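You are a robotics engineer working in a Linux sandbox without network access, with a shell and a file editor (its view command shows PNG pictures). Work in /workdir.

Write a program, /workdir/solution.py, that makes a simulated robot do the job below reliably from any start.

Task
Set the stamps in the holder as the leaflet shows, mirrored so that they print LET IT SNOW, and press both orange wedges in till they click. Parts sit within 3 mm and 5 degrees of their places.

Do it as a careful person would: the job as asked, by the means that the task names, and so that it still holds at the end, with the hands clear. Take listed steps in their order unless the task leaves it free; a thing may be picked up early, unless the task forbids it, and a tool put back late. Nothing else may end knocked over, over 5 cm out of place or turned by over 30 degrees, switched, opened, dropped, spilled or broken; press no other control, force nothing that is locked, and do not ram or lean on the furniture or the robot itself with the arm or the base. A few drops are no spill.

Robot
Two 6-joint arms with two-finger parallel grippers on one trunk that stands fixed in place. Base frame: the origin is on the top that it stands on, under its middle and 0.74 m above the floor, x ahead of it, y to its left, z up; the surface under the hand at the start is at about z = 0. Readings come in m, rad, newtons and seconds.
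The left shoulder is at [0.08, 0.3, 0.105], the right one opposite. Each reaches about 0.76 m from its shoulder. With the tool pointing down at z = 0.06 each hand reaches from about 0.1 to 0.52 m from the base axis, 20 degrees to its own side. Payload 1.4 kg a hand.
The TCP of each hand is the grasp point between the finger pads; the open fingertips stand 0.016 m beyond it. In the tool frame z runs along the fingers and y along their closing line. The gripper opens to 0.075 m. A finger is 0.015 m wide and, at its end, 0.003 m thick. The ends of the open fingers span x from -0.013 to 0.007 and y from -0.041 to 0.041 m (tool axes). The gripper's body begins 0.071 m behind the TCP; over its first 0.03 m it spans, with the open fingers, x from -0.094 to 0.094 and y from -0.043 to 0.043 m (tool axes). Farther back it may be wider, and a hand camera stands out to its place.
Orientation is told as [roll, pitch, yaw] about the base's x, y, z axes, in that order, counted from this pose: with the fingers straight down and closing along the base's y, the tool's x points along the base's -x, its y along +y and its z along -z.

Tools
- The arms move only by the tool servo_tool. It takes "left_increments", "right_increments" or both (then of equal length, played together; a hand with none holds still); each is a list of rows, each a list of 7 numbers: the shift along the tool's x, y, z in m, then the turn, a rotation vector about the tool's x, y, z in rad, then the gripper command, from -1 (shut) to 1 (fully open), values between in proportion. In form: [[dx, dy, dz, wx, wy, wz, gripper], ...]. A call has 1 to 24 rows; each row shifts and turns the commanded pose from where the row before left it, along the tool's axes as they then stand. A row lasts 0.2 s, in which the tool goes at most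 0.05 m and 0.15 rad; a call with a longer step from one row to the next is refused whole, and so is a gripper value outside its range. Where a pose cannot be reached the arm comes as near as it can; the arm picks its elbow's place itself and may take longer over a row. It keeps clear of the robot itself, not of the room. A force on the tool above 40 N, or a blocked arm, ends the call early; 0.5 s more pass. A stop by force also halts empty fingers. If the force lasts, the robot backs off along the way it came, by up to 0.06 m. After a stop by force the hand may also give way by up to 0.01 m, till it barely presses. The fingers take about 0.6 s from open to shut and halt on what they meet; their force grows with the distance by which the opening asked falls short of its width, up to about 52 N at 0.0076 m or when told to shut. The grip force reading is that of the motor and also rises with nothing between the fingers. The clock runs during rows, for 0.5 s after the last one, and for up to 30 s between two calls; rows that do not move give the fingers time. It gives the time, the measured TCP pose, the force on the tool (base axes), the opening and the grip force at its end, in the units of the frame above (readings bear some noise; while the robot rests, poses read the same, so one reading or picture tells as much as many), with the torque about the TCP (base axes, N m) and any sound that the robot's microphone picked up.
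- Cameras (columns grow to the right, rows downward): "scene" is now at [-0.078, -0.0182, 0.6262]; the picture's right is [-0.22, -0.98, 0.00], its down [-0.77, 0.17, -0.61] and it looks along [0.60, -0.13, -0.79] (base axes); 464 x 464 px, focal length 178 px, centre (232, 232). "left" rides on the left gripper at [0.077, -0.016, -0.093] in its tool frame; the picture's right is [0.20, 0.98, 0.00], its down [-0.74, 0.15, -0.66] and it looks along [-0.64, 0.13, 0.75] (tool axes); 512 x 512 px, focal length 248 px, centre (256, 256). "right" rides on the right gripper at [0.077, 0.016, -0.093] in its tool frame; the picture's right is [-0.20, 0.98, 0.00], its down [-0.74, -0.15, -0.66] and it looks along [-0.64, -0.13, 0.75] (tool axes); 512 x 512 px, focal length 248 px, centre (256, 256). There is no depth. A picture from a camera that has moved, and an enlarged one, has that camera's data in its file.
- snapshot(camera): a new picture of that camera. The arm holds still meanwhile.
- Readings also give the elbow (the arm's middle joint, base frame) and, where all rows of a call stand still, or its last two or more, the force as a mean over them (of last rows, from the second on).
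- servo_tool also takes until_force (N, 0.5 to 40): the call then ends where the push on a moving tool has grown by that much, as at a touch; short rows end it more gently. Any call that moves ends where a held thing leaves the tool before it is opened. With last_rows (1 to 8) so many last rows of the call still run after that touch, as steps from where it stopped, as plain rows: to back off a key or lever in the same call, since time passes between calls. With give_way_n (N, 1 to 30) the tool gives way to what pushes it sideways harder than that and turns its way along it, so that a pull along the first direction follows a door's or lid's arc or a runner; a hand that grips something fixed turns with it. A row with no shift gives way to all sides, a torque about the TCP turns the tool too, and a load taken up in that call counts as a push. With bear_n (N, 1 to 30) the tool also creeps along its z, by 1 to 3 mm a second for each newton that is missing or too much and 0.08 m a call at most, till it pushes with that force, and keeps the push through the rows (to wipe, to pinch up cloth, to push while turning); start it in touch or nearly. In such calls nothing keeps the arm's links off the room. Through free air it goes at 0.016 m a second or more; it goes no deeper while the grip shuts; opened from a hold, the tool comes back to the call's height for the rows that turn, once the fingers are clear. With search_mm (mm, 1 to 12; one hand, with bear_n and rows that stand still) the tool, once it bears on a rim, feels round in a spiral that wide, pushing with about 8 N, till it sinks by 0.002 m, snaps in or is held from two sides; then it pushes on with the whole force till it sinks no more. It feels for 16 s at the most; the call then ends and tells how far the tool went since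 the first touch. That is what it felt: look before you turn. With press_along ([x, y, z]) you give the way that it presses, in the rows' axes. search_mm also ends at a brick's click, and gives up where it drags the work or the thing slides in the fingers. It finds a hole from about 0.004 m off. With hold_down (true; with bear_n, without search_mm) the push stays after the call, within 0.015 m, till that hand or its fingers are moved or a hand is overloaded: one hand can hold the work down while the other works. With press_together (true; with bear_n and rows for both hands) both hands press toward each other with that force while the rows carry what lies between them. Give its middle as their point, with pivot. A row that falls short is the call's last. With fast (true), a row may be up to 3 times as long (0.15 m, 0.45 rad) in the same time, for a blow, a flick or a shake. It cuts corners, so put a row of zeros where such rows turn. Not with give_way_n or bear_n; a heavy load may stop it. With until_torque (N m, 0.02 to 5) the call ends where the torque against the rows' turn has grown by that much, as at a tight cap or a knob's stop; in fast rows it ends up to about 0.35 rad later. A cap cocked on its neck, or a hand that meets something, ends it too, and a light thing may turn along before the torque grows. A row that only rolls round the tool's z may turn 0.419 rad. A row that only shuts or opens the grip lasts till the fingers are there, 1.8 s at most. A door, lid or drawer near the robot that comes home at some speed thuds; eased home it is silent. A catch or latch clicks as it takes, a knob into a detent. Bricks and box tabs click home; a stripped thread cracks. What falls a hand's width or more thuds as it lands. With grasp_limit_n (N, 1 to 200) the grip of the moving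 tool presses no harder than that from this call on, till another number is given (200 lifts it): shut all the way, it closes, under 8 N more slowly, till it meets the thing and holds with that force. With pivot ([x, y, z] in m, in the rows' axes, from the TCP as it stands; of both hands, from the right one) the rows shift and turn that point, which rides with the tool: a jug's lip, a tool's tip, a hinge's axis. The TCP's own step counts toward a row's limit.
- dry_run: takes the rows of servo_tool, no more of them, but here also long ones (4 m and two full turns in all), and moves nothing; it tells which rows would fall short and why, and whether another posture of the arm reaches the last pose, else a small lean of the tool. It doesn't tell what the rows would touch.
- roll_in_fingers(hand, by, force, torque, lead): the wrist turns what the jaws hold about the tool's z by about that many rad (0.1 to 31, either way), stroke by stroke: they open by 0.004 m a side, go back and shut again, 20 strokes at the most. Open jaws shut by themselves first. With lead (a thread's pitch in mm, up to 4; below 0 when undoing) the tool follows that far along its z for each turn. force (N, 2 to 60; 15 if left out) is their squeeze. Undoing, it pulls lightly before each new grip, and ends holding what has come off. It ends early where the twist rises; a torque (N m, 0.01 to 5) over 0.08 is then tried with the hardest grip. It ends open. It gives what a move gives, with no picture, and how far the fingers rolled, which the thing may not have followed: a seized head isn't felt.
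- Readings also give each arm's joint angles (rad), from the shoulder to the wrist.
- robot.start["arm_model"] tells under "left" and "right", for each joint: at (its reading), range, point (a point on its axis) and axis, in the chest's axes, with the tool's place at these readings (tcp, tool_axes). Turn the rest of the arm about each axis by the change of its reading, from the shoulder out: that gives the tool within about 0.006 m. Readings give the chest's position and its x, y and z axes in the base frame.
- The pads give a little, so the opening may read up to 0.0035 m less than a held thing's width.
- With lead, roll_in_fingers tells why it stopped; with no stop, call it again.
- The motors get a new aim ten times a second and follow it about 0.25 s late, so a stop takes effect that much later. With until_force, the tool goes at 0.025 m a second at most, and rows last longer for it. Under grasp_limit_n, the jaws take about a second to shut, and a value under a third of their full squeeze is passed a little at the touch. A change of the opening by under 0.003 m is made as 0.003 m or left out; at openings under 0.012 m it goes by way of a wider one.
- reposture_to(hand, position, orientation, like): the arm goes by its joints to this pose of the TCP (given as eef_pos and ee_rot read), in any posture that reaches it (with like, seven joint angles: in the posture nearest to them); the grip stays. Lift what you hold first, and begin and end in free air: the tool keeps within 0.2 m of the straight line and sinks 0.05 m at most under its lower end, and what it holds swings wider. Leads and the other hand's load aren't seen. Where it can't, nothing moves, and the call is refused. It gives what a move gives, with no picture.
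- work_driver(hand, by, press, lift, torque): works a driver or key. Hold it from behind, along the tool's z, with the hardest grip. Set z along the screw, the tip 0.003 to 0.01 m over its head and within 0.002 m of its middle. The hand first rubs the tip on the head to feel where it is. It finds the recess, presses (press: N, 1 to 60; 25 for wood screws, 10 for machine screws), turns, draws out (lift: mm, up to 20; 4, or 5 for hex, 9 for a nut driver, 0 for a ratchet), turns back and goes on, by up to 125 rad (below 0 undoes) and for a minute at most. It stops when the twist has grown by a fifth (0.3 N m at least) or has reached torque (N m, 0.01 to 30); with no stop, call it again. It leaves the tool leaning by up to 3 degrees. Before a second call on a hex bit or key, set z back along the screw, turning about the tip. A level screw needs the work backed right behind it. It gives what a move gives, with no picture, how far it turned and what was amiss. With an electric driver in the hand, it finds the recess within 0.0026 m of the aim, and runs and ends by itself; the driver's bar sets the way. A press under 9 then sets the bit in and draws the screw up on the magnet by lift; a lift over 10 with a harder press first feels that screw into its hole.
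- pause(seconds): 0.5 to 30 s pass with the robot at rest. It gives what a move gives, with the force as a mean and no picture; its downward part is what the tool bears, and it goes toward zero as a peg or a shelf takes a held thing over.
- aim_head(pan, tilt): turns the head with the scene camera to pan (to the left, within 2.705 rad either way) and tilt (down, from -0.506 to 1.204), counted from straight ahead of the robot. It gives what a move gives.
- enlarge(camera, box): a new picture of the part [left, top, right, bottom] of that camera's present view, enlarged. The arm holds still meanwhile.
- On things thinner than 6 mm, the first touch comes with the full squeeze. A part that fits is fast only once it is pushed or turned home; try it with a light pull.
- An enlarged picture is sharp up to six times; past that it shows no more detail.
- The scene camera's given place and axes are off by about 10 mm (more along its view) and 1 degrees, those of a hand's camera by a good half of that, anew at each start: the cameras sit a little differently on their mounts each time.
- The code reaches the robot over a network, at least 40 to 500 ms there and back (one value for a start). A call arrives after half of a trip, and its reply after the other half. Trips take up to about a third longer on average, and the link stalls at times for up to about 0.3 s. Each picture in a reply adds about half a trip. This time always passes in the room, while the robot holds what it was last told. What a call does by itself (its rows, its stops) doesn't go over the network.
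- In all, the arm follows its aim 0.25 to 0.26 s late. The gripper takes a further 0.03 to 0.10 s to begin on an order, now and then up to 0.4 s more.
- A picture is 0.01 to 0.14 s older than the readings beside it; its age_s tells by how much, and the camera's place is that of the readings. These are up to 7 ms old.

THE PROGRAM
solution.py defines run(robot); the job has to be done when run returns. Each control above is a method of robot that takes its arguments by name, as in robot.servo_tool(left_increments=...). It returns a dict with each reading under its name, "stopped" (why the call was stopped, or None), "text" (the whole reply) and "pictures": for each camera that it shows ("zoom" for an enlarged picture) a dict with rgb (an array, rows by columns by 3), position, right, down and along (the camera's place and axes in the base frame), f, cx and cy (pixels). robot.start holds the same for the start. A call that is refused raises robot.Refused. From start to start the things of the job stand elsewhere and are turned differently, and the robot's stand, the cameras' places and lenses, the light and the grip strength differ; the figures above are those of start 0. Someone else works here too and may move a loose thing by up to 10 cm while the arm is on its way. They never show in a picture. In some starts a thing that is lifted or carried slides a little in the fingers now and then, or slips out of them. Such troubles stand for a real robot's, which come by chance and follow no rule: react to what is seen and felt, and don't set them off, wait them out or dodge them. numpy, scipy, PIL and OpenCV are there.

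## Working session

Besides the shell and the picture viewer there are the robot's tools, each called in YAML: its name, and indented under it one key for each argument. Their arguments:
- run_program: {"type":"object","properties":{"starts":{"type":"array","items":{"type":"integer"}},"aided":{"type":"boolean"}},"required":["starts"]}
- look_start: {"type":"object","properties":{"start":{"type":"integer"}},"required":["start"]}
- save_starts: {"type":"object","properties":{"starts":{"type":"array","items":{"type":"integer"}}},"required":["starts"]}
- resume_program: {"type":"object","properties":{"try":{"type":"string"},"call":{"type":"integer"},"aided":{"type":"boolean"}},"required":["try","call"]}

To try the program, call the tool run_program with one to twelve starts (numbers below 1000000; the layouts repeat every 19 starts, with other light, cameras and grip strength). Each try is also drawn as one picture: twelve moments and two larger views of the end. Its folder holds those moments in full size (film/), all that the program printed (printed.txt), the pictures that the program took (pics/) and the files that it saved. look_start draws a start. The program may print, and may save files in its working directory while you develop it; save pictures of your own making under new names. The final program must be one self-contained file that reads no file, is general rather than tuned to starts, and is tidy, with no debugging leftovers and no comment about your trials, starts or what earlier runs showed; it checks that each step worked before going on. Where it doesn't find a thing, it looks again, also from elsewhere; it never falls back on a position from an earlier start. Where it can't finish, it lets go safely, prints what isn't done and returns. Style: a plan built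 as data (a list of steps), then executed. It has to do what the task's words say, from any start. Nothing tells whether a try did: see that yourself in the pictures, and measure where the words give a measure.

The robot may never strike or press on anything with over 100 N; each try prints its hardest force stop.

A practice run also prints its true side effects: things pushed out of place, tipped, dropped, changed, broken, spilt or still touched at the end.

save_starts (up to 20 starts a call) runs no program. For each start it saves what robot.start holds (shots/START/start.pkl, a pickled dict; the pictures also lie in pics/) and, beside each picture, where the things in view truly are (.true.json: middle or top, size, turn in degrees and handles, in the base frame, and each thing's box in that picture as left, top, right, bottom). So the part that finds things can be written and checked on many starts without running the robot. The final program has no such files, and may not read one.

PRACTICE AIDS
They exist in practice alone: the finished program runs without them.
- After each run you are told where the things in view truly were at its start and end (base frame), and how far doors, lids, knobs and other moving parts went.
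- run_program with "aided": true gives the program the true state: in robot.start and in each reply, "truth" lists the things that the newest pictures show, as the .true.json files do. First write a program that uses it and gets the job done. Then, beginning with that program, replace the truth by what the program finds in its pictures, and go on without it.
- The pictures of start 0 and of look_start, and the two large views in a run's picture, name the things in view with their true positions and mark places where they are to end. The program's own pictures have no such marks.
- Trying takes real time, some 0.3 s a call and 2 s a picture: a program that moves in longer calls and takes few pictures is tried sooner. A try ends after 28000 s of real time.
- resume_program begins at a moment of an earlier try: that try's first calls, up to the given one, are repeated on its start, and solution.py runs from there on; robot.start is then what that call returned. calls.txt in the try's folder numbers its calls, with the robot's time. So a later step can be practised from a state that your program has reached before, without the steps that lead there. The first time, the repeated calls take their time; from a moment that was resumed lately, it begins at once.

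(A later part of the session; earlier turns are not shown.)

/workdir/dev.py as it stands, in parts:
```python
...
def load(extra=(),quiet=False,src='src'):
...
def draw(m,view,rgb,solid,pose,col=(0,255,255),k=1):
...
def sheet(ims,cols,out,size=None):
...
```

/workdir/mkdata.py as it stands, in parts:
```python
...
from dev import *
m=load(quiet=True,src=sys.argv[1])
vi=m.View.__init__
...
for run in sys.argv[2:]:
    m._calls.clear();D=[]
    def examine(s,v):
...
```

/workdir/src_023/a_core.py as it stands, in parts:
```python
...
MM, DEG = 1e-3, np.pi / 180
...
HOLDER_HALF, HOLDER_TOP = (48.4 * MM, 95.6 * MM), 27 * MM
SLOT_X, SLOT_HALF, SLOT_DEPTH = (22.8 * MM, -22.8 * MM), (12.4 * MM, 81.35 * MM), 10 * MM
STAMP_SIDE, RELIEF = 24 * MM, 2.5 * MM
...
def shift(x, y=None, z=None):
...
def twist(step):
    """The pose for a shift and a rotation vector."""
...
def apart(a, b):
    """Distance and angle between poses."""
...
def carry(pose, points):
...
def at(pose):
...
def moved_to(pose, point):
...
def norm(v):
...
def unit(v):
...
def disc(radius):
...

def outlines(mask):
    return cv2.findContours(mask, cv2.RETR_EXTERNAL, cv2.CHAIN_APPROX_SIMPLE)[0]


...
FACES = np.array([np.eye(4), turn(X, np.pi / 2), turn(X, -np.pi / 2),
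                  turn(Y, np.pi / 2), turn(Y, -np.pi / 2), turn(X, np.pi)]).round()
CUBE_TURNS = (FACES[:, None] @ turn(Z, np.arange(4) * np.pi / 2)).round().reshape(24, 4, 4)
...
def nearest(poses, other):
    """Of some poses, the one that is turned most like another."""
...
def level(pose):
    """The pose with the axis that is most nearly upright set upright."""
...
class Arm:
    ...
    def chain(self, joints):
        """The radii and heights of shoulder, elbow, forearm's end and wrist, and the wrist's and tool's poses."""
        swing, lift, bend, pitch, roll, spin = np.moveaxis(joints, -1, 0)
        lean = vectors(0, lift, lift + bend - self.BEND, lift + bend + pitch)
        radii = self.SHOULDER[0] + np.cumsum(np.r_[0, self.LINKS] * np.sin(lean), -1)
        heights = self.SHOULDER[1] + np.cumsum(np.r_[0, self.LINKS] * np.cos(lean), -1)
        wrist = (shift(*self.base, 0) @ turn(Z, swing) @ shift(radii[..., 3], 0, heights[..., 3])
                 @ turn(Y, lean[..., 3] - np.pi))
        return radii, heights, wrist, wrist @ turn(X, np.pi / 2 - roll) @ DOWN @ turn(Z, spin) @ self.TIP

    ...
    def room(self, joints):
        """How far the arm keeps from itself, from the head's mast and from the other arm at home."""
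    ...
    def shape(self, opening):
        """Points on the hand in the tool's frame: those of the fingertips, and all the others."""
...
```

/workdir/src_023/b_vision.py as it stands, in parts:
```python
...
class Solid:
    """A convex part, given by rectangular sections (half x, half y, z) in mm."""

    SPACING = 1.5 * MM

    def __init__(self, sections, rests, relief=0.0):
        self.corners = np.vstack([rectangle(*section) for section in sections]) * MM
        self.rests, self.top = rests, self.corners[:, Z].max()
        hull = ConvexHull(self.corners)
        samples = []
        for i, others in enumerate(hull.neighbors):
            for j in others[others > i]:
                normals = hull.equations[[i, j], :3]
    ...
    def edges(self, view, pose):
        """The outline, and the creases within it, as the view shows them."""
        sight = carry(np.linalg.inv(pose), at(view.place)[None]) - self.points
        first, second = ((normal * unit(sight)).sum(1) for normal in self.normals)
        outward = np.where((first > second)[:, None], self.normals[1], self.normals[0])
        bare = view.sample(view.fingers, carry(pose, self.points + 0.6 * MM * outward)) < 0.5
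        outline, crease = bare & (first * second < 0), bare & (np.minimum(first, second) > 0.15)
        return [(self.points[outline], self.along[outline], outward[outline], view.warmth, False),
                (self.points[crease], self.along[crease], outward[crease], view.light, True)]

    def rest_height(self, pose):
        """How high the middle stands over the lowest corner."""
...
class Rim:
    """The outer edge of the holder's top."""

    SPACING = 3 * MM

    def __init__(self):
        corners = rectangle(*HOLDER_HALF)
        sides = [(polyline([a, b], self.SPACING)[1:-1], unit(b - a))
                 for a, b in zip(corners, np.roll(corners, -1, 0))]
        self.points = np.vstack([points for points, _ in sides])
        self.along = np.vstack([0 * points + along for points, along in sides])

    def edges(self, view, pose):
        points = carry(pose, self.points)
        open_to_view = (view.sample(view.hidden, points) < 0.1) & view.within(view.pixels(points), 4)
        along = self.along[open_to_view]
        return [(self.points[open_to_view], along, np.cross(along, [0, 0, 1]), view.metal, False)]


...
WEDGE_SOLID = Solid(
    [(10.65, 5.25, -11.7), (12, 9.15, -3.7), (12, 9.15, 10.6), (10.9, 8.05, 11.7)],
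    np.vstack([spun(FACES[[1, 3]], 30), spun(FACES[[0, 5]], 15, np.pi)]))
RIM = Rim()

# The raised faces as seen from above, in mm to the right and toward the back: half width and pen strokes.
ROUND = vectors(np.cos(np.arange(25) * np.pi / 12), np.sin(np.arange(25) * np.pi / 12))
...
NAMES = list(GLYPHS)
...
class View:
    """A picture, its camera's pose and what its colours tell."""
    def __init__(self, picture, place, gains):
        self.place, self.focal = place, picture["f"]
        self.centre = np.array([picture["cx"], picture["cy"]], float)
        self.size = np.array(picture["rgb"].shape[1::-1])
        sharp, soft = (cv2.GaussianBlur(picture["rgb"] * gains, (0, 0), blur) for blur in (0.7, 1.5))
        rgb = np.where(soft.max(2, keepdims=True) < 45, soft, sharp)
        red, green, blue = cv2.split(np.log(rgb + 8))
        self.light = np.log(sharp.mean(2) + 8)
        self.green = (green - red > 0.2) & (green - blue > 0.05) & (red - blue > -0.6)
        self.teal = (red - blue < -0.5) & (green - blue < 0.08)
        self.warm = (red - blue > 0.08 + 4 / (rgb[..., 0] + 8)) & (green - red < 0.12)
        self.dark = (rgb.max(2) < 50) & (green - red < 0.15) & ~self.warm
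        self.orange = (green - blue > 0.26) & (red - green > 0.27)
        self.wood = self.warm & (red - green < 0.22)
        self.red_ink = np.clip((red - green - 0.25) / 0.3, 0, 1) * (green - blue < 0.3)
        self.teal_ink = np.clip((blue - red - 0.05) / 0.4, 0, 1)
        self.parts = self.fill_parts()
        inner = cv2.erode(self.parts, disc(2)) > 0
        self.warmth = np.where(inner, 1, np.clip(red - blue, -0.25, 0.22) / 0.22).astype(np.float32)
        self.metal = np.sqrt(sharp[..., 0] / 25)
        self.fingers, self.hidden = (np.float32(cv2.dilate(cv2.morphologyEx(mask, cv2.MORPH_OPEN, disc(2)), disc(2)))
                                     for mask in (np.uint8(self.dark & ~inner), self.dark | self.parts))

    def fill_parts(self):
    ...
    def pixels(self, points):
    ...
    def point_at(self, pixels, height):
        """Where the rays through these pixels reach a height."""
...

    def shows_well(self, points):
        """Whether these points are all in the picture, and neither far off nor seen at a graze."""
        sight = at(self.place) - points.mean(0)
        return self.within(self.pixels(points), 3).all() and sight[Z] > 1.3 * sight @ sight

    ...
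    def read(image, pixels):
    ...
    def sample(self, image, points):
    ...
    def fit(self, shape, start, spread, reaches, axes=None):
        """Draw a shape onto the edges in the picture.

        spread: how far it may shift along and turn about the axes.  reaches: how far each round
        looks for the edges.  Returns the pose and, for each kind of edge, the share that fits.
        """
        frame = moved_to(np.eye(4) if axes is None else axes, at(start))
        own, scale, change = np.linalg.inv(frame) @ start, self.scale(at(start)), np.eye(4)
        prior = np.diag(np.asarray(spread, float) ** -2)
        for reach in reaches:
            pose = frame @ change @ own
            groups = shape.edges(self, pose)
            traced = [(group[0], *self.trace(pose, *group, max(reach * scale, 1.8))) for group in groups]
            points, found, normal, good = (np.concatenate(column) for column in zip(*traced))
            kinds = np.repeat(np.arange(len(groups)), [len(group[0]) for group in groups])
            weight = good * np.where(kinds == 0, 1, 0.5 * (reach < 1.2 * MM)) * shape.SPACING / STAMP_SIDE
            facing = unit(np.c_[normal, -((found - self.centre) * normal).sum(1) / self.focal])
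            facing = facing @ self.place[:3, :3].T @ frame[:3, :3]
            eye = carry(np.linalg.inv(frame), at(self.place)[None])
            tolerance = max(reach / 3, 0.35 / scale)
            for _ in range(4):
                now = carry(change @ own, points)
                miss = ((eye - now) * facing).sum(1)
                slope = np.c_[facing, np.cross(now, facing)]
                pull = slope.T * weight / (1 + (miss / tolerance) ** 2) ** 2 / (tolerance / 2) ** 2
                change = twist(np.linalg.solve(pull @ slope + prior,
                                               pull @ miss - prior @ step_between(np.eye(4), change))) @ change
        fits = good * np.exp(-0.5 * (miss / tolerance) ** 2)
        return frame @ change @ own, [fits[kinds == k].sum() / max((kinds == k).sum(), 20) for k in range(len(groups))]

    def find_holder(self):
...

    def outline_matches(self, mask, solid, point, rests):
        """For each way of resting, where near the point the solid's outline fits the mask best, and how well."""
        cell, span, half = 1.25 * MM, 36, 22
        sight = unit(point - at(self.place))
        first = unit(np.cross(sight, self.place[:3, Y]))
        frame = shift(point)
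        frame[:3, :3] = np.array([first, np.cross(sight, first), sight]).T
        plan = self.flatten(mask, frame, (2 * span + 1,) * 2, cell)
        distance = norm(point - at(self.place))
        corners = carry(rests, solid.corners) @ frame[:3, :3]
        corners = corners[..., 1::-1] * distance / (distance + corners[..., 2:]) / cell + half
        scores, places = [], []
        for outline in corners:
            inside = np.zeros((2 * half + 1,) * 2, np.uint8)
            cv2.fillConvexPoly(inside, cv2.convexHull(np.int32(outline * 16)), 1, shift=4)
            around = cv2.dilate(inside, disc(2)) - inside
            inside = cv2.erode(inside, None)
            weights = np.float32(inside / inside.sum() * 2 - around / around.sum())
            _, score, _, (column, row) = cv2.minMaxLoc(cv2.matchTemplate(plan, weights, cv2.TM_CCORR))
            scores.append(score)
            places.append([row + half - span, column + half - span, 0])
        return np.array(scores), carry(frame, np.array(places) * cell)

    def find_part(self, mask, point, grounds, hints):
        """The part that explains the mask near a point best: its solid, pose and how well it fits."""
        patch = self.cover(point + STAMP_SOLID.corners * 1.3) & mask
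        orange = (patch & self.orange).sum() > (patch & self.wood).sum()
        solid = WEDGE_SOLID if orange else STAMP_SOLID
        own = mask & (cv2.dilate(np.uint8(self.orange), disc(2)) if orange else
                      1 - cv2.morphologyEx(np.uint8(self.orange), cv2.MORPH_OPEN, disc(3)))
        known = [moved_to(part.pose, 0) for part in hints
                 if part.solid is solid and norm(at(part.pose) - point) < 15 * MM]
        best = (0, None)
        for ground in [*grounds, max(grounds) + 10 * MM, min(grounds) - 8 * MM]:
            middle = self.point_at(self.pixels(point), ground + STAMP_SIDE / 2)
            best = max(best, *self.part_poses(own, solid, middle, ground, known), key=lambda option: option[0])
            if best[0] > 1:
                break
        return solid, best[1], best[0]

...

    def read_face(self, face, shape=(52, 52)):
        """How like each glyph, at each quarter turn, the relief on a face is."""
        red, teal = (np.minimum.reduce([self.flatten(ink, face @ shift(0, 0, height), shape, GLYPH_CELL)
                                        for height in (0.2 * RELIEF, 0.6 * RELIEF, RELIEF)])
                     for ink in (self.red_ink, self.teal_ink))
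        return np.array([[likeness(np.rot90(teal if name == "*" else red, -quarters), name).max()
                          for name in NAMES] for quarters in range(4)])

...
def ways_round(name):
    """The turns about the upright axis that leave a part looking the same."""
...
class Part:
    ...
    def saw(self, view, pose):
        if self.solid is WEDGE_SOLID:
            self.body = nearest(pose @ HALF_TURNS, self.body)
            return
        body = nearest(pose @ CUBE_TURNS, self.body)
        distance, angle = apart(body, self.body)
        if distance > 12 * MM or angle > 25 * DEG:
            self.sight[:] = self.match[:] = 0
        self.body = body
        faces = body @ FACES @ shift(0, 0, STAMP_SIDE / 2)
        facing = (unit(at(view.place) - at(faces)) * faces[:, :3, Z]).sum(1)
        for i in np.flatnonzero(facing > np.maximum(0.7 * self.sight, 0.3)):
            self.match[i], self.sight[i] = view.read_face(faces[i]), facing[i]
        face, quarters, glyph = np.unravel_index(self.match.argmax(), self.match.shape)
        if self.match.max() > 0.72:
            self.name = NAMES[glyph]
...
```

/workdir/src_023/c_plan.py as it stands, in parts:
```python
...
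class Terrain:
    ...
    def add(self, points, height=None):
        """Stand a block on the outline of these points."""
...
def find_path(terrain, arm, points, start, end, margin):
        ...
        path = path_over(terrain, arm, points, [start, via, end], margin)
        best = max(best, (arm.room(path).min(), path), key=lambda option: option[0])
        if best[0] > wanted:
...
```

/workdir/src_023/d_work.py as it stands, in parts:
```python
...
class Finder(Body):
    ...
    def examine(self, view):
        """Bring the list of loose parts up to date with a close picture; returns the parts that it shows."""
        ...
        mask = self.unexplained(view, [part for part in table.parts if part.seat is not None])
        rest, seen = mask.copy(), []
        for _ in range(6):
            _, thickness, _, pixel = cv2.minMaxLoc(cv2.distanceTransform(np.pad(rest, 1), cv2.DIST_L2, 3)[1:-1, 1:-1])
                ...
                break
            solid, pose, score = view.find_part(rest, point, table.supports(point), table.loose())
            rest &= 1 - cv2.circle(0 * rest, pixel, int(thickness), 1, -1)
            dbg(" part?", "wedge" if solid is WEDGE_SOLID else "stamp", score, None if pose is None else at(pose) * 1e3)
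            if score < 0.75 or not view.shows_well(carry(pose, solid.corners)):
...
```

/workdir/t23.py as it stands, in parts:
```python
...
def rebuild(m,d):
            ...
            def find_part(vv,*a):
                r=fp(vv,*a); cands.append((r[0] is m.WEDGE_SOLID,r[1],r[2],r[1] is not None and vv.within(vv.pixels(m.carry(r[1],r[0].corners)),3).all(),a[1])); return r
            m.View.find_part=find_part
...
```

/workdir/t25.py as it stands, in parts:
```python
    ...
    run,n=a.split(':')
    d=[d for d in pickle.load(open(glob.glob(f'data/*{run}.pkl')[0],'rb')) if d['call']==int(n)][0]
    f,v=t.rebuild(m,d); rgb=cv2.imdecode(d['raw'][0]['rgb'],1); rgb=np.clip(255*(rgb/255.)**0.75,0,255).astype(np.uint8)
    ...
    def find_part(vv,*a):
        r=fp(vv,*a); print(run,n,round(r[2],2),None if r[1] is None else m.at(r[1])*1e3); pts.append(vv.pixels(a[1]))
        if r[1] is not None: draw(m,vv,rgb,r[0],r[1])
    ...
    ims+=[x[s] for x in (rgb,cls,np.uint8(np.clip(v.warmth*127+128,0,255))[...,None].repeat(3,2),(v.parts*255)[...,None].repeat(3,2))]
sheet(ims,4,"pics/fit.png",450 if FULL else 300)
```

View /workdir/pics/calls.png

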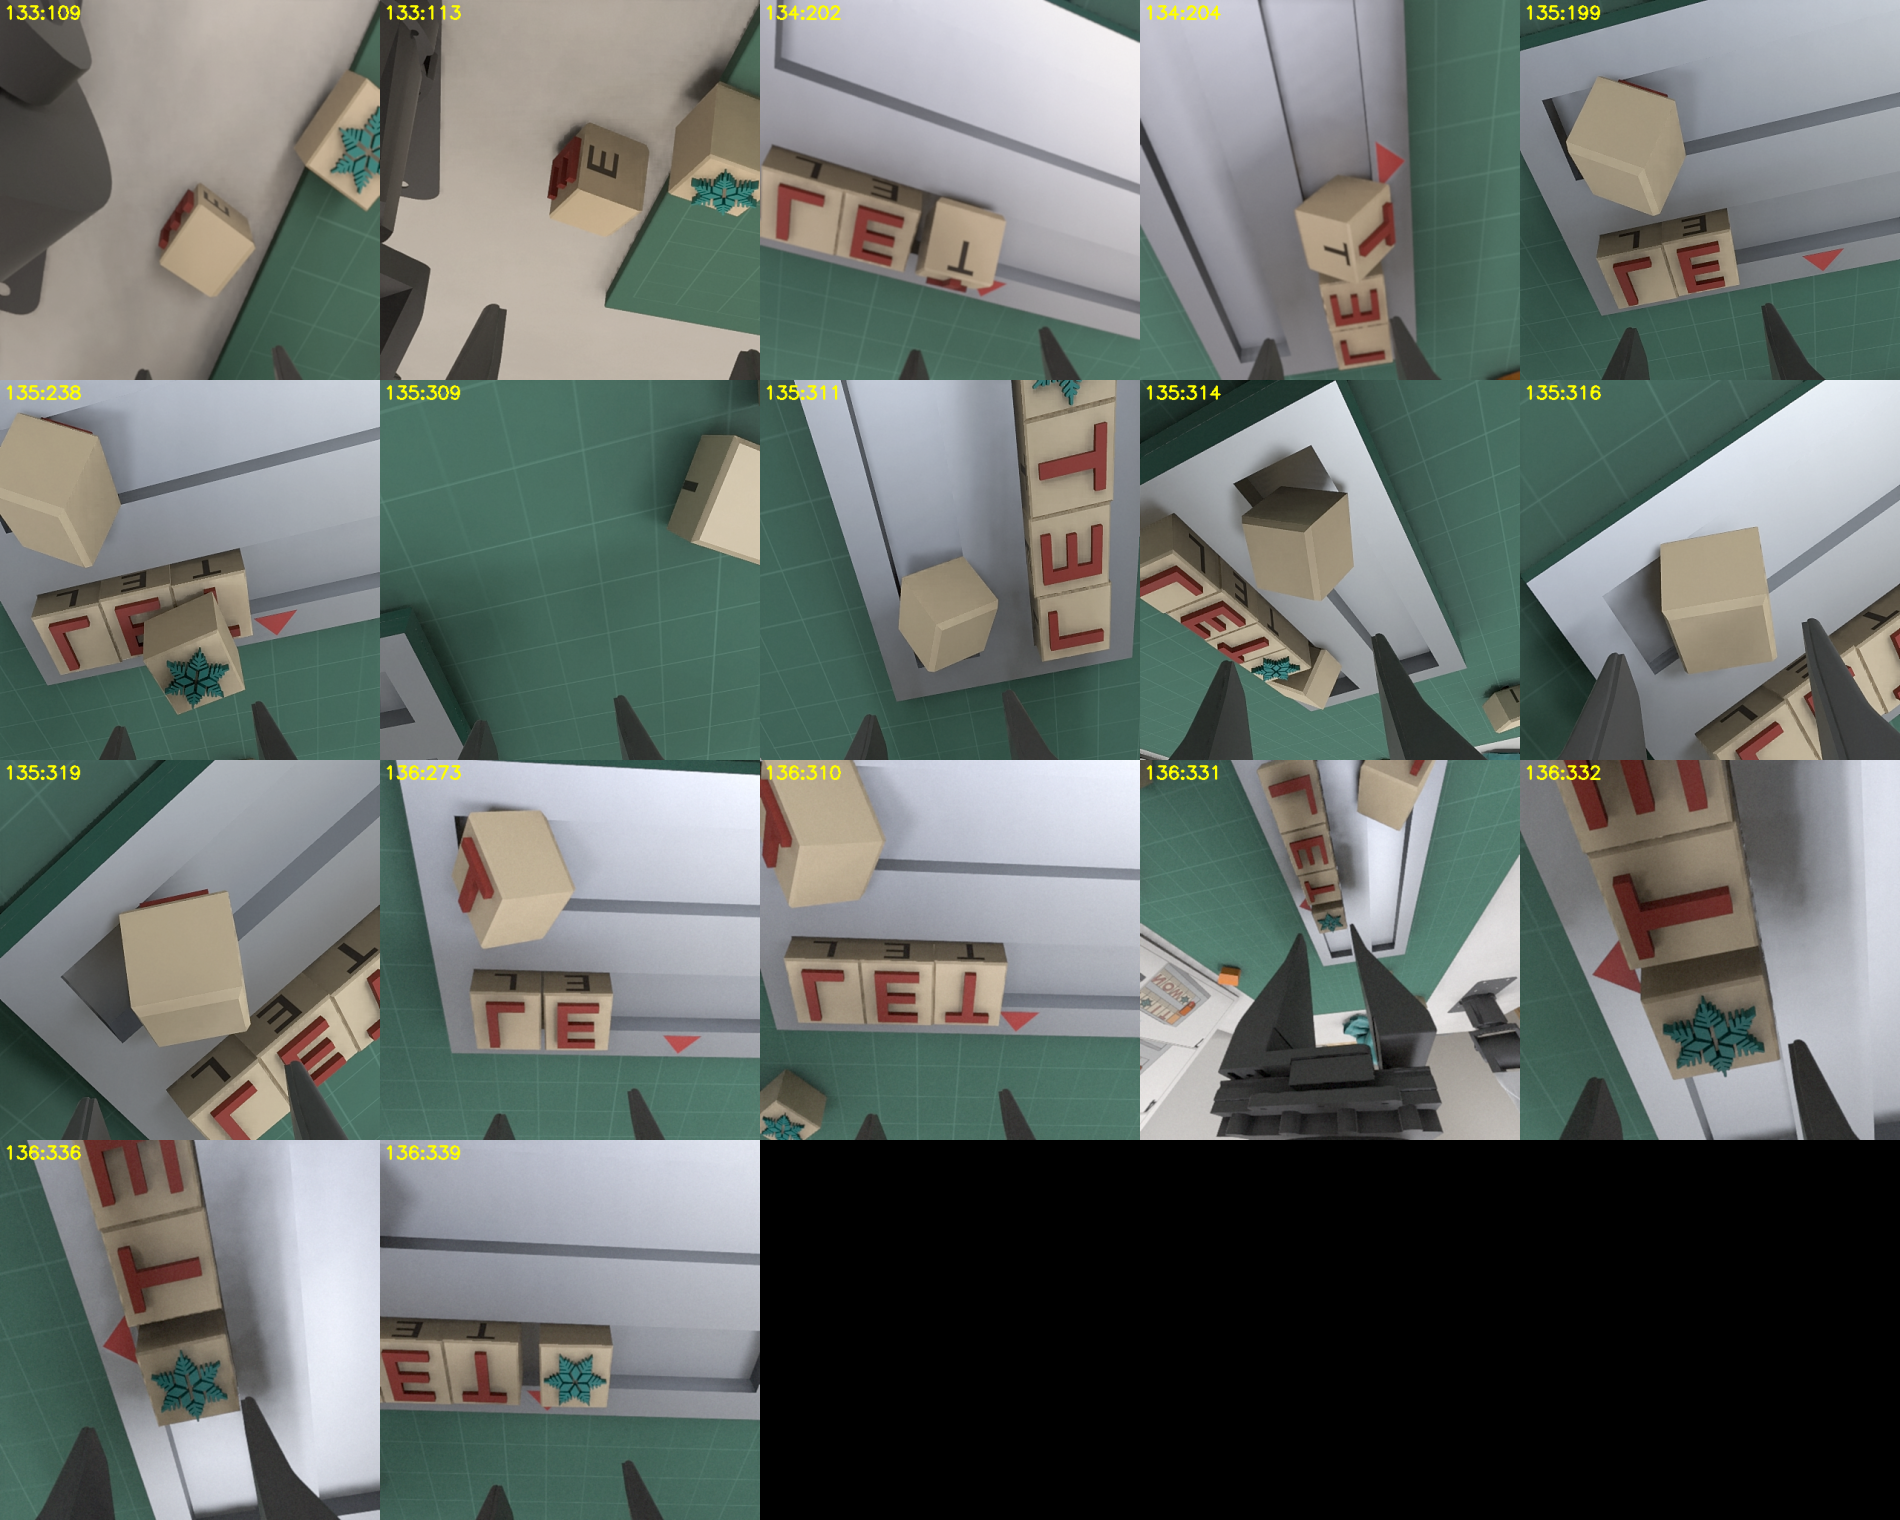

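```bash
cd /workdir; awk -F'[][]' '$2>=310 && $2<=340' runs/023_start136/notes.txt | cut -c1-210; grep -h "floor\|  IN" runs/02[13]*/notes.txt | grep floor | sed 's/.*floor \[//; s/\]//' | python3 -c "
import sys,numpy as np
a=np.loadtxt(sys.stdin);print(len(a));print(np.percentile(a,[0,5,50,95,100],axis=0).round(1))"
```

```text
[310]  part? stamp 0.334 [ 296.04 -138.9    21.52]
[310]  part? stamp 0.639 [ 408.04 -169.66   21.76]
[310] PICK * right 0.130 [190.26 151.01  46.64] tilt -10.000 skew 0.000
[311]   play right 12 t 680.300 [194.02 150.47  86.82] F [-1.8, -5.7, -1.4] w 0.034  
[312]  part? stamp 1.063 [191.01 152.33  28.79]
[312]   moved [ 0.37 -0.47 -0.27 -0.    0.    0.04]
[312]   is * [0.9  0.9  0.69] up [-0.  0.  1.] yaw 78.596
[312]  part? stamp 0.452 [208.71 246.59  12.93]
[313]   play right 3 t 683.200 [193.2  149.01  71.  ] F [1.1, 4.6, 0.8] w 0.034  
[313]   off [ 1.97 -2.81  1.05  0.05  0.6   0.44]
[314]   play right 8 t 685.700 [191.31 149.97  45.59] F [1.7, 2.6, 0.3] w 0.034  
[314]   off [ 1.3  -0.76  0.56 -0.03  0.43  0.27]
[315]   play right 1 t 687.000 [191.62 149.79  45.5 ] F [1.3, 5.1, 0.1] w 0.023  
[316]   play right 5 t 688.900 [192.13 150.1   86.6 ] F [-0.9, -5.6, -1.7] w 0.023  
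[316]   off [-0.58 -0.38 -1.02 -0.06 -0.28 -0.06]
[317]   grasp 0.918 [-1.51 -0.45 16.92] [ 0.48 -0.   16.87] [ 0.03  1.6  -0.04]
[318]   play right 8 t 692.000 [328.89 -66.4   82.38] F [4.5, 2.1, 0.2] w 0.023  
[319]   holder 0.983 [-0.34  1.93 -0.55  0.81  0.06  0.43]
[320]   grasp 1.169 [-2.37 -0.52 18.14] [-1.51 -0.45 16.92] [ 0.03  0.38 -0.05]
[321]   play right 2 t 694.600 [329.86 -65.47  76.86] F [1.9, 2.4, 0.1] w 0.023  
[321]   off [ 1.19  1.16  0.64 -0.09  0.37  0.03]
[322]   play right 6 t 696.600 [330.96 -65.18  61.09] F [-1.0, -0.2, 0.7] w 0.023  
[322]   off [ 0.69  0.04 -1.54  0.18  0.21 -0.08]
[323]   holder 0.980 [ 0.99  2.33 -1.17  0.8  -0.03  0.22]
[323]   aim [-1.32 -1.37  2.93 -0.21 -0.1   0.25]
[324]   play right 2 t 698.600 [331.99 -64.76  58.08] F [1.4, 1.1, 1.2] w 0.023  
[324]   off [ 0.94  0.28 -0.12  0.17 -0.01 -0.26]
[325]   holder 0.980 [ 1.12  2.22 -1.22  0.87 -0.02  0.19]
[325]   aim [-0.37 -0.8  -0.02 -0.05 -0.23  0.25]
[326]   play right 8 t 701.700 [332.49 -64.06  49.09] F [2.5, 1.3, 5.5] w 0.023  
[326]   off [ 0.02 -0.1  -1.02  0.08  0.1  -0.18]
[326]   IN False [ 0.12 -0.25  3.98 -0.1  -0.12  0.16]
[327]   play right 5 t 703.600 [333.24 -65.98  49.36] F [1.6, 3.1, 5.2] w 0.023  
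[327]   off [-6.08 -0.8  -0.57  0.09 -1.31  0.19]
[328]   play right 6 t 705.400 [333.03 -65.2   49.36] F [-1.1, -1.0, 2.0] w 0.023 stopped in row 5 (right hand): the force on the tool changed by as much as was asked; the commanded pose now lies on the row's l
[328]   floor [ 0.7   4.17  4.47  1.82 -0.18 -0.23]
[329]   play right 1 t 706.700 [333.71 -64.68  49.28] F [-1.8, -1.7, 0.7] w 0.034  
[330]   play right 4 t 708.300 [333.8  -64.    78.87] F [-1.2, -0.5, -1.5] w 0.034  
[330]   off [-0.07 -0.24  2.5  -0.26  0.27 -0.11]
[331]   holder 0.986 [ 0.29  2.38 -0.39  0.85 -0.18  0.35]
[332]   seated * [0.64 0.67 0.64 0.67] 0.666
[332] MISHAP the part does not sit right
[333]   play right 4 t 711.300 [333.45 -62.94 107.06] F [-2.7, -2.7, -0.7] w 0.034  
[333]   off [-0.6   0.3   2.02 -0.1   0.22 -0.17]
[334]   play right 15 t 715.300 [ 361.3  -300.24  247.97] F [0.2, -0.1, -2.0] w 0.034  
[334] PICK * right -0.000 [333.47 -56.4   49.87] tilt 0.000 skew 0.000
[335]   play right 16 t 721.500 [334.63 -60.16  88.31] F [-1.1, -0.2, 0.3] w 0.034  
[336]  part? stamp 0.732 [331.24 -59.12  30.55]
[336] MISHAP the part is not where it was
[337]   play right 16 t 727.000 [ 362.33 -300.73  245.82] F [-0.8, -0.5, -1.8] w 0.034  
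[338]   play right 11 t 730.200 [335.53 -62.62 111.07] F [2.7, 2.4, 0.6] w 0.034  
[339]  part? stamp 0.844 [331.   -59.14  37.86]
[339]   moved new
[339]   is None [0.67 0.67 0.62] up [-0.06 -0.77  0.64] yaw -177.488
[339] PICK * right inf [201.92 232.37  50.65] tilt -0.000 skew 0.000
[340]   play right 24 t 739.400 [ -84.6  -569.2   243.49] F [-0.6, -1.7, 2.4] w 0.034  
93
[[-0.9 -2.4 -0.2 -0.2 -0.5 -0.6]
 [-0.5 -2.1  0.3 -0.1 -0.4 -0.5]
 [ 0.2 -1.4  1.   0.3 -0.1 -0.1]
 [ 1.   0.7  1.8  0.8  0.3  0.1]
 [ 1.3  4.2  4.5  1.8  0.5  0.3]]
```

```bash
cd /workdir; sed -i "s/^m=load(quiet=True,src=sys.argv\[1\])/import os; m=load(extra=os.environ.get('EXTRA','').split(),quiet=True,src=sys.argv[1])/; s/^    m._calls.clear();D=\[\]/    m._calls.clear();D=[];m.__dict__.get('_state',{}).clear()/" mkdata.py; (EXTRA=x_drop.py python3 mkdata.py src_023 023_start133 023_start134 &  EXTRA=x_drop.py python3 mkdata.py src_023 023_start135 023_start136; wait)
cat > t31.py <<'EOF'
# every face reading in the recorded views, against the part's best later reading
import sys; sys.argv=sys.argv[:1]+['src','x']
from t23 import *
rows=[]
for fn in files:
    L=[]
    for d in pickle.load(open(fn,'rb')):
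        p,place,g=d['raw']; v=m.View({**p,'rgb':cv2.imdecode(p['rgb'],1)},place,g)
        for name,pose in d['seen']:
            if name=='wedge': continue
            faces=pose@m.FACES@m.shift(0,0,.012); facing=(m.unit(m.at(place)-m.at(faces))*faces[:,:3,2]).sum(1)
            for i in np.flatnonzero(facing>0.2):
                r=v.read_face(faces[i]); k=r.max(0); o=np.argsort(-k)
                if k[o[0]]>0.55: rows.append((facing[i],k[o[0]],k[o[0]]-k[o[1]],m.NAMES[o[0]],int(r[:,o[0]].argmax()),name,int(i),d['run'],d['call']))
pickle.dump(rows,open('reads.pkl','wb'))
for r in sorted(rows):
    if r[0]<0.5 or r[1]<0.85 or r[2]<0.06 or r[3]!=r[5]: print('%.2f %.2f %.2f'%r[:3],*r[3:])
print(len(rows))
EOF
python3 t31.py
```

```text
Stopped: E was not found. Not done: set E in row 1; set T in row 1; set * in row 1; set I in row 1; set T in row 1; set wedge in row 1; press the wedge of row 1 home; set * in row 2; set S in row 2; set N in row 2; set O in row 2; set W in row 2; set * in row 2; set wedge in row 2; press the wedge of row 2 home; check both rows; withdraw the hands
023_start133 17 262
Stopped: T could not be set. Not done: set T in row 1; set * in row 1; set I in row 1; set T in row 1; set wedge in row 1; press the wedge of row 1 home; set * in row 2; set S in row 2; set N in row 2; set O in row 2; set W in row 2; set * in row 2; set wedge in row 2; press the wedge of row 2 home; check both rows; withdraw the hands
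023_start134 40 378
Stopped: I could not be set. Not done: set I in row 1; set T in row 1; set wedge in row 1; press the wedge of row 1 home; set * in row 2; set S in row 2; set N in row 2; set O in row 2; set W in row 2; set * in row 2; set wedge in row 2; press the wedge of row 2 home; check both rows; withdraw the hands
023_start135 74 510
Stopped: * cannot be gripped where it lies. Not done: set * in row 1; set I in row 1; set T in row 1; set wedge in row 1; press the wedge of row 1 home; set * in row 2; set S in row 2; set N in row 2; set O in row 2; set W in row 2; set * in row 2; set wedge in row 2; press the wedge of row 2 home; check both rows; withdraw the hands
023_start136 42 341
0.21 0.74 0.15 S 2 S 0 021_start106 344
0.24 0.73 0.07 W 1 None 0 021_start110 229
0.28 0.88 0.10 T 3 None 2 021_start110 208
0.31 0.89 0.04 T 0 T 0 019_start100 93
0.31 0.81 0.04 W 0 W 0 023_start133 113
0.36 0.68 0.02 T 1 N 0 023_start135 371
0.40 0.94 0.94 * 0 * 0 023_start135 63
0.40 0.96 0.96 * 0 * 0 019_start101 84
0.40 0.94 0.25 O 2 O 0 021_start118 424
0.41 0.91 0.15 S 0 S 0 021_start118 346
0.41 0.95 0.95 * 0 * 0 021_start111 465
0.42 0.89 0.18 O 2 O 0 023_start135 471
0.44 0.94 0.94 * 0 * 0 021_start111 463
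0.46 0.94 0.19 E 0 E 0 023_start134 154
0.46 0.86 0.13 S 0 S 0 021_start118 344
0.46 0.74 0.20 L 0 L 0 021_start106 72
0.47 0.89 0.89 * 0 * 0 023_start136 70
0.48 0.99 0.21 I 0 I 0 023_start135 285
0.49 0.93 0.93 * 0 * 0 021_start111 494
0.49 0.88 0.09 E 0 E 0 019_start100 93
0.50 0.97 0.28 O 2 O 0 023_start135 406
0.50 0.79 0.06 S 0 S 0 023_start135 61
0.52 0.68 0.12 W 1 None 0 021_start110 227
0.53 0.88 0.00 T 0 T 0 019_start105 58
0.54 0.59 0.03 L 2 None 0 021_start121 69
0.56 0.85 0.08 S 0 S 0 021_start111 65
0.99 0.67 0.64 * 0 None 1 023_start136 339
394
```

```bash
cd /workdir; python3 - <<'EOF'
p='src/b_vision.py'; s=open(p).read()
def rep(a,b):
    global s
    assert s.count(a)==1,(s.count(a),a); s=s.replace(a,b)
rep('''        bare = view.sample(view.fingers, carry(pose, self.points + 0.6 * MM * outward)) < 0.5
        outline, crease = bare & (first * second < 0), bare & (np.minimum(first, second) > 0.15)
        return [(self.points[outline], self.along[outline], outward[outline], view.warmth, False),
                (self.points[crease], self.along[crease], outward[crease], view.light, True)]
''','''        bare = ~view.conceals(carry(pose, self.points + 0.6 * MM * outward))
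        outline, crease = bare & (first * second < 0), bare & (np.minimum(first, second) > 0.15)
        return [(self.points[outline], self.along[outline], outward[outline], view.warmth, False),
                (self.points[crease], self.along[crease], outward[crease], view.light, True)]
''')
rep('''    SPACING = 1.5 * MM
''','''    SPACING, FEWEST = 1.5 * MM, (36, 20)
''')
rep('''    SPACING = 3 * MM
''','''    SPACING, FEWEST = 3 * MM, (20,)
''')
rep('''        return frame @ change @ own, [fits[kinds == k].sum() / max((kinds == k).sum(), 20) for k in range(len(groups))]
''','''        return frame @ change @ own, np.bincount(kinds, fits, len(groups)) / np.maximum(sizes, shape.FEWEST)
''')
rep('''            kinds = np.repeat(np.arange(len(groups)), [len(group[0]) for group in groups])
''','''            sizes = [len(group[0]) for group in groups]
            kinds = np.repeat(np.arange(len(groups)), sizes)
''')
rep('''        self.fingers, self.hidden = (np.float32(cv2.dilate(cv2.morphologyEx(mask, cv2.MORPH_OPEN, disc(2)), disc(2)))
                                     for mask in (np.uint8(self.dark & ~inner), self.dark | self.parts))
''','''        self.veil, self.hidden = (cv2.dilate(cv2.morphologyEx(mask, cv2.MORPH_OPEN, disc(2)), disc(2))
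                                  for mask in (np.uint8(self.dark & ~inner), self.dark | self.parts))
        self.holder = None
''')
rep('''    def shows_well(self, points):''','''    def conceals(self, points):
        """Which points are veiled by fingers or set parts, or lie behind the holder's top."""
        veiled = self.sample(self.veil, points) > 0.5
        if self.holder is None:
            return veiled
        x, y, _ = abs(carry(np.linalg.inv(self.holder), self.point_at(self.pixels(points), HOLDER_TOP))).T
        slot = (abs(x - SLOT_X[0]) < SLOT_HALF[X]) & (y < SLOT_HALF[Y])
        return veiled | (points[:, Z] < HOLDER_TOP) & (x < HOLDER_HALF[X]) & (y < HOLDER_HALF[Y]) & ~slot

    def shows_well(self, points):''')
old=s[s.index("        known = [moved_to(part.pose, 0) for part in hints"):s.index("    def read_face(")]
new='''        own = np.where(own, 1, 0.5 * self.veil)
        known = [part.pose for part in hints if part.solid is solid and norm(at(part.pose) - point) < 20 * MM]
        fits = [(score + 0.05, pose) for score, pose in (self.fit_part(solid, start) for start in known)]
        for ground in [*grounds, max(grounds) + 10 * MM, min(grounds) - 8 * MM]:
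            middle = self.point_at(self.pixels(point), ground + STAMP_SIDE / 2)
            fits += [self.fit_part(solid, *start) for start in self.likely_poses(own, solid, middle, ground)]
            if top_of(fits)[0] > 1:
                break
        for shake in SHAKES:
            score, pose = top_of(fits)
            if 0.4 < score < 1:
                fits.append(self.fit_part(solid, pose @ shake))
        return solid, *top_of(fits)

    def likely_poses(self, mask, solid, point, ground):
        """Poses on the ground whose outlines suit the mask, each with how far it may lean."""
        scores, places = self.outline_matches(mask, solid, point)
        flat = abs(solid.rests[:, Z, :3]).max(1) > 0.999
        ranked = np.argsort(-scores - 0.04 * flat)
        best_flat = ranked[flat[ranked]][0]
        likely, faces = (12, FACES[:1]) if solid is WEDGE_SOLID else (4, FACES)
        trials = [(i, solid.rests[i], 15 * DEG) for i in dict.fromkeys([*ranked[:likely], best_flat])]
        trials += [(best_flat, solid.rests[best_flat] @ face, 1 * DEG) for face in faces]
        return [(moved_to(rest, self.point_at(self.pixels(places[i]), ground + solid.rest_height(rest))), lean)
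                for i, rest, lean in trials]

    def fit_part(self, solid, start, lean=15 * DEG):
        """How well a solid fits near a pose, and where; one that is nearly level is taken to be so."""
        pose, shares = self.fit(solid, start, [8 * MM] * 3 + [lean, lean, 15 * DEG], np.array([4, 2.5, 1.5, 1, 1]) * MM)
        flat = apart(pose, level(pose))[1] < 7 * DEG
        if flat:
            pose, shares = self.fit(solid, level(pose), [4 * MM] * 3 + [1 * DEG, 1 * DEG, 9 * DEG], [MM, MM])
            pose = level(pose)
        return shares[0] + 0.3 * shares[1] - 0.1 * (not flat), pose

'''
s=s.replace(old,new)
rep("    def outline_matches(self, mask, solid, point, rests):","    def outline_matches(self, mask, solid, point):")
rep("corners = carry(rests, solid.corners) @ frame[:3, :3]","corners = carry(solid.rests, solid.corners) @ frame[:3, :3]")
rep("its solid, pose and how well it fits.","its solid, how well it fits and its pose.")
rep('''RIM = Rim()
''','''RIM = Rim()
SHAKES = twist(np.random.default_rng(0).normal(size=(60, 6)) * np.repeat([2.5 * MM, 22 * DEG], 3))
''')
old=s[s.index("        for i in np.flatnonzero(facing > np.maximum(0.7 * self.sight, 0.3)):"):]
new='''        for i in np.flatnonzero(facing > np.maximum(0.7 * self.sight, 0.36)):
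            self.match[i], self.sight[i] = view.read_face(faces[i]), facing[i]
        face, quarters, glyph = np.unravel_index(self.match.argmax(), self.match.shape)
        second, first = np.sort(self.match.max((0, 1)))[-2:]
        if first > max(0.72, second + 0.04):
            self.name = NAMES[glyph]
            self.spin = nearest(CUBE_TURNS[4 * face + quarters] @ ways_round(self.name), self.spin)
        else:
            self.name, self.spin = None, FACES[np.argmax(self.suspicion() + 0.1 * faces[:, Z, Z])]

    def suspicion(self):
        """For each face, how likely it is to bear the relief; below -0.4 it is blank."""
        return 2 * self.match.max((1, 2)) - self.sight

    def forget(self):
        self.name, self.looks = None, []
        self.sight[:] = self.match[:] = 0

'''
s=s.replace(old,new)
rep('''            self.sight[:] = self.match[:] = 0
        self.body = body''','''            self.sight[:] = self.match[:] = 0
        self.body = body''')
open(p,'w').write(s)

p='src/a_core.py'; s=open(p).read()
rep('''def outlines(mask):''','''def top_of(options):
    return max(options, key=lambda option: option[0])


def outlines(mask):''')
open(p,'w').write(s)

p='src/c_plan.py'; s=open(p).read()
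rep("best = max(best, (arm.room(path).min(), path), key=lambda option: option[0])","best = top_of([best, (arm.room(path).min(), path)])")
open(p,'w').write(s)

p='src/d_work.py'; s=open(p).read()
rep("solid, pose, score = view.find_part(","solid, score, pose = view.find_part(")
rep('''        rest, seen = mask.copy(), []
''','''        view.holder, view.veil = table.holder, view.veil | view.parts & ~mask
        rest, seen = mask.copy(), []
''')
rep("score, None if pose is None else at(pose) * 1e3)","score, at(pose) * 1e3)")
open(p,'w').write(s)
EOF
sed -i 's/r=fp(vv,\*a);/r=fp(vv,*a); r0=r; r=(r[0],r[2],r[1]) if np.ndim(r[2]) else r;/; s/; return r$/; return r0/; s/^        return r$/        return r0/' t23.py t25.py
python3 t23.py src reg_d.pkl 023_; python3 - <<'EOF'
from dev import *
m=load(quiet=True)
O=pickle.load(open('reg_d.pkl','rb')); D=[d for f in sorted(glob.glob('data/023*.pkl')) for d in pickle.load(open(f,'rb'))]
L=[]
for o,d in zip(O,D):
    near=[(round(c[2],2),(m.at(c[1])*1e3).round().tolist(),round(float(m.apart(c[1],m.level(c[1]))[1]/m.DEG))) for c in o['cands'] if c[3] and (abs(m.carry(np.linalg.inv(d['holder']),m.at(c[1])[None])[0,:2])<np.add(m.HOLDER_HALF,.015)).all()]
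    if near: print(o['run'][-3:],o['call'],near,[s[0] for s in o['seen']]); L.append(f"{o['run'][-3:]}:{o['call']}")
print(*L)
EOF
```

```text
173 211.08563804626465 186
134 83 [(np.float64(1.03), [346.0, -243.0, 41.0], 0)] ['L']
134 85 [(np.float64(1.04), [346.0, -242.0, 39.0], 0)] ['L']
134 143 [(np.float64(0.8), [299.0, -260.0, 46.0], 0)] [None]
134 145 [(np.float64(1.01), [302.0, -257.0, 44.0], 0)] [None]
134 154 [(np.float64(0.97), [303.0, -260.0, 40.0], 0)] ['E']
134 156 [(np.float64(1.06), [301.0, -259.0, 39.0], 0)] ['E']
134 202 [(np.float64(0.81), [330.0, -187.0, 34.0], 38)] [None]
134 204 [(np.float64(0.88), [330.0, -186.0, 39.0], 42)] ['T']
134 207 [(np.float64(0.92), [329.0, -185.0, 33.0], 41)] ['T']
135 95 [(np.float64(1.09), [356.0, -201.0, 41.0], 0)] ['L']
135 97 [(np.float64(1.09), [357.0, -201.0, 40.0], 0)] ['L']
135 199 [(np.float64(0.82), [291.0, -175.0, 40.0], 42)] [None]
135 238 [(np.float64(1.1), [338.0, -145.0, 58.0], 0)] ['*']
135 273 [(np.float64(0.82), [331.0, -83.0, 39.0], 11)] [None]
135 275 [(np.float64(0.93), [335.0, -86.0, 38.0], 33)] [None, 'I']
135 280 [(np.float64(0.97), [335.0, -76.0, 34.0], 38)] [None]
135 311 [(np.float64(0.93), [293.0, -173.0, 41.0], 42)] [None]
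135 314 [(np.float64(0.9), [292.0, -176.0, 38.0], 42), (np.float64(0.76), [341.0, -56.0, 22.0], 34)] [None, None]
135 316 [(np.float64(0.92), [291.0, -176.0, 40.0], 42)] [None]
135 319 [(np.float64(0.8), [289.0, -174.0, 39.0], 36)] [None]
135 322 [(np.float64(0.79), [291.0, -175.0, 39.0], 43)] [None]
135 324 [(np.float64(0.85), [292.0, -174.0, 40.0], 41)] [None]
135 326 [(np.float64(0.93), [292.0, -177.0, 38.0], 42), (np.float64(0.84), [329.0, -97.0, 40.0], 34)] [None, None]
135 328 [(np.float64(0.91), [291.0, -177.0, 41.0], 46)] [None]
135 331 [(np.float64(0.81), [286.0, -174.0, 42.0], 39)] [None]
135 334 [(np.float64(0.8), [291.0, -175.0, 38.0], 42)] [None]
135 336 [(np.float64(0.87), [292.0, -173.0, 41.0], 41)] [None]
135 338 [(np.float64(0.91), [292.0, -176.0, 37.0], 42), (np.float64(0.81), [341.0, -55.0, 22.0], 34)] [None, None]
135 340 [(np.float64(0.58), [294.0, -184.0, 48.0], 34)] []
135 343 [(np.float64(0.8), [292.0, -176.0, 39.0], 43)] [None]
135 345 [(np.float64(0.85), [292.0, -173.0, 40.0], 41)] [None]
135 347 [(np.float64(0.9), [292.0, -176.0, 37.0], 42)] [None]
135 349 [(np.float64(0.82), [288.0, -175.0, 44.0], 42)] [None]
135 352 [(np.float64(0.8), [291.0, -176.0, 39.0], 42)] [None]
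135 354 [(np.float64(0.85), [292.0, -173.0, 40.0], 39)] [None]
135 356 [(np.float64(0.9), [292.0, -176.0, 38.0], 42), (np.float64(0.79), [342.0, -56.0, 22.0], 34)] [None, None]
135 358 [(np.float64(0.84), [291.0, -177.0, 40.0], 42)] [None]
135 393 [(np.float64(0.84), [336.0, -84.0, 30.0], 34)] [None]
135 395 [(np.float64(0.74), [334.0, -81.0, 32.0], 22)] []
135 397 [(np.float64(0.79), [334.0, -84.0, 36.0], 38)] [None]
136 273 [(np.float64(0.9), [288.0, -135.0, 37.0], 46)] ['T']
136 336 [(np.float64(1.15), [332.0, -58.0, 29.0], 0)] ['*']
136 339 [(np.float64(1.03), [330.0, -60.0, 35.0], 0)] ['*']
134:83 134:85 134:143 134:145 134:154 134:156 134:202 134:204 134:207 135:95 135:97 135:199 135:238 135:273 135:275 135:280 135:311 135:314 135:316 135:319 135:322 135:324 135:326 135:328 135:331 135:334 135:336 135:338 135:340 135:343 135:345 135:347 135:349 135:352 135:354 135:356 135:358 135:393 135:395 135:397 136:273 136:336 136:339
```

```bash
cd /workdir; cat > t32.py <<'EOF'
# overlay of every candidate for some recorded views
import sys; A=sys.argv[1:]; sys.argv=sys.argv[:1]+['src','x']
from t23 import *
ims=[]
for a in A:
    run,n=a.split(':')
    d=[d for d in pickle.load(open(sorted(glob.glob(f'data/*{run}.pkl'))[-1],'rb')) if d['call']==int(n)][0]
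    f,v=rebuild(m,d); rgb=cv2.imdecode(d['raw'][0]['rgb'],1); rgb=np.clip(255*(rgb/255.)**0.75,0,255).astype(np.uint8)
    fp=m.View.find_part; txt=[a]
    def find_part(vv,*a):
        r=fp(vv,*a); txt.append('%.2f'%r[1])
        if r[1]>0.5: draw(m,vv,rgb,r[0],r[2],(0,255,255) if r[1]>0.75 else (255,0,255))
        return r
    m.View.find_part=find_part; seen=f.examine(v); m.View.find_part=fp
    cv2.putText(rgb,' '.join(txt),(5,25),0,0.8,(255,255,0),2); ims.append(rgb)
sheet(ims,4,'pics/fit.png',480)
EOF
python3 t32.py 134:143 134:202 134:204 134:207 135:199 135:238 135:273 135:275 135:314 135:319 135:326 135:340 135:393 135:395 136:273 136:339
```

```text
(no output)
```

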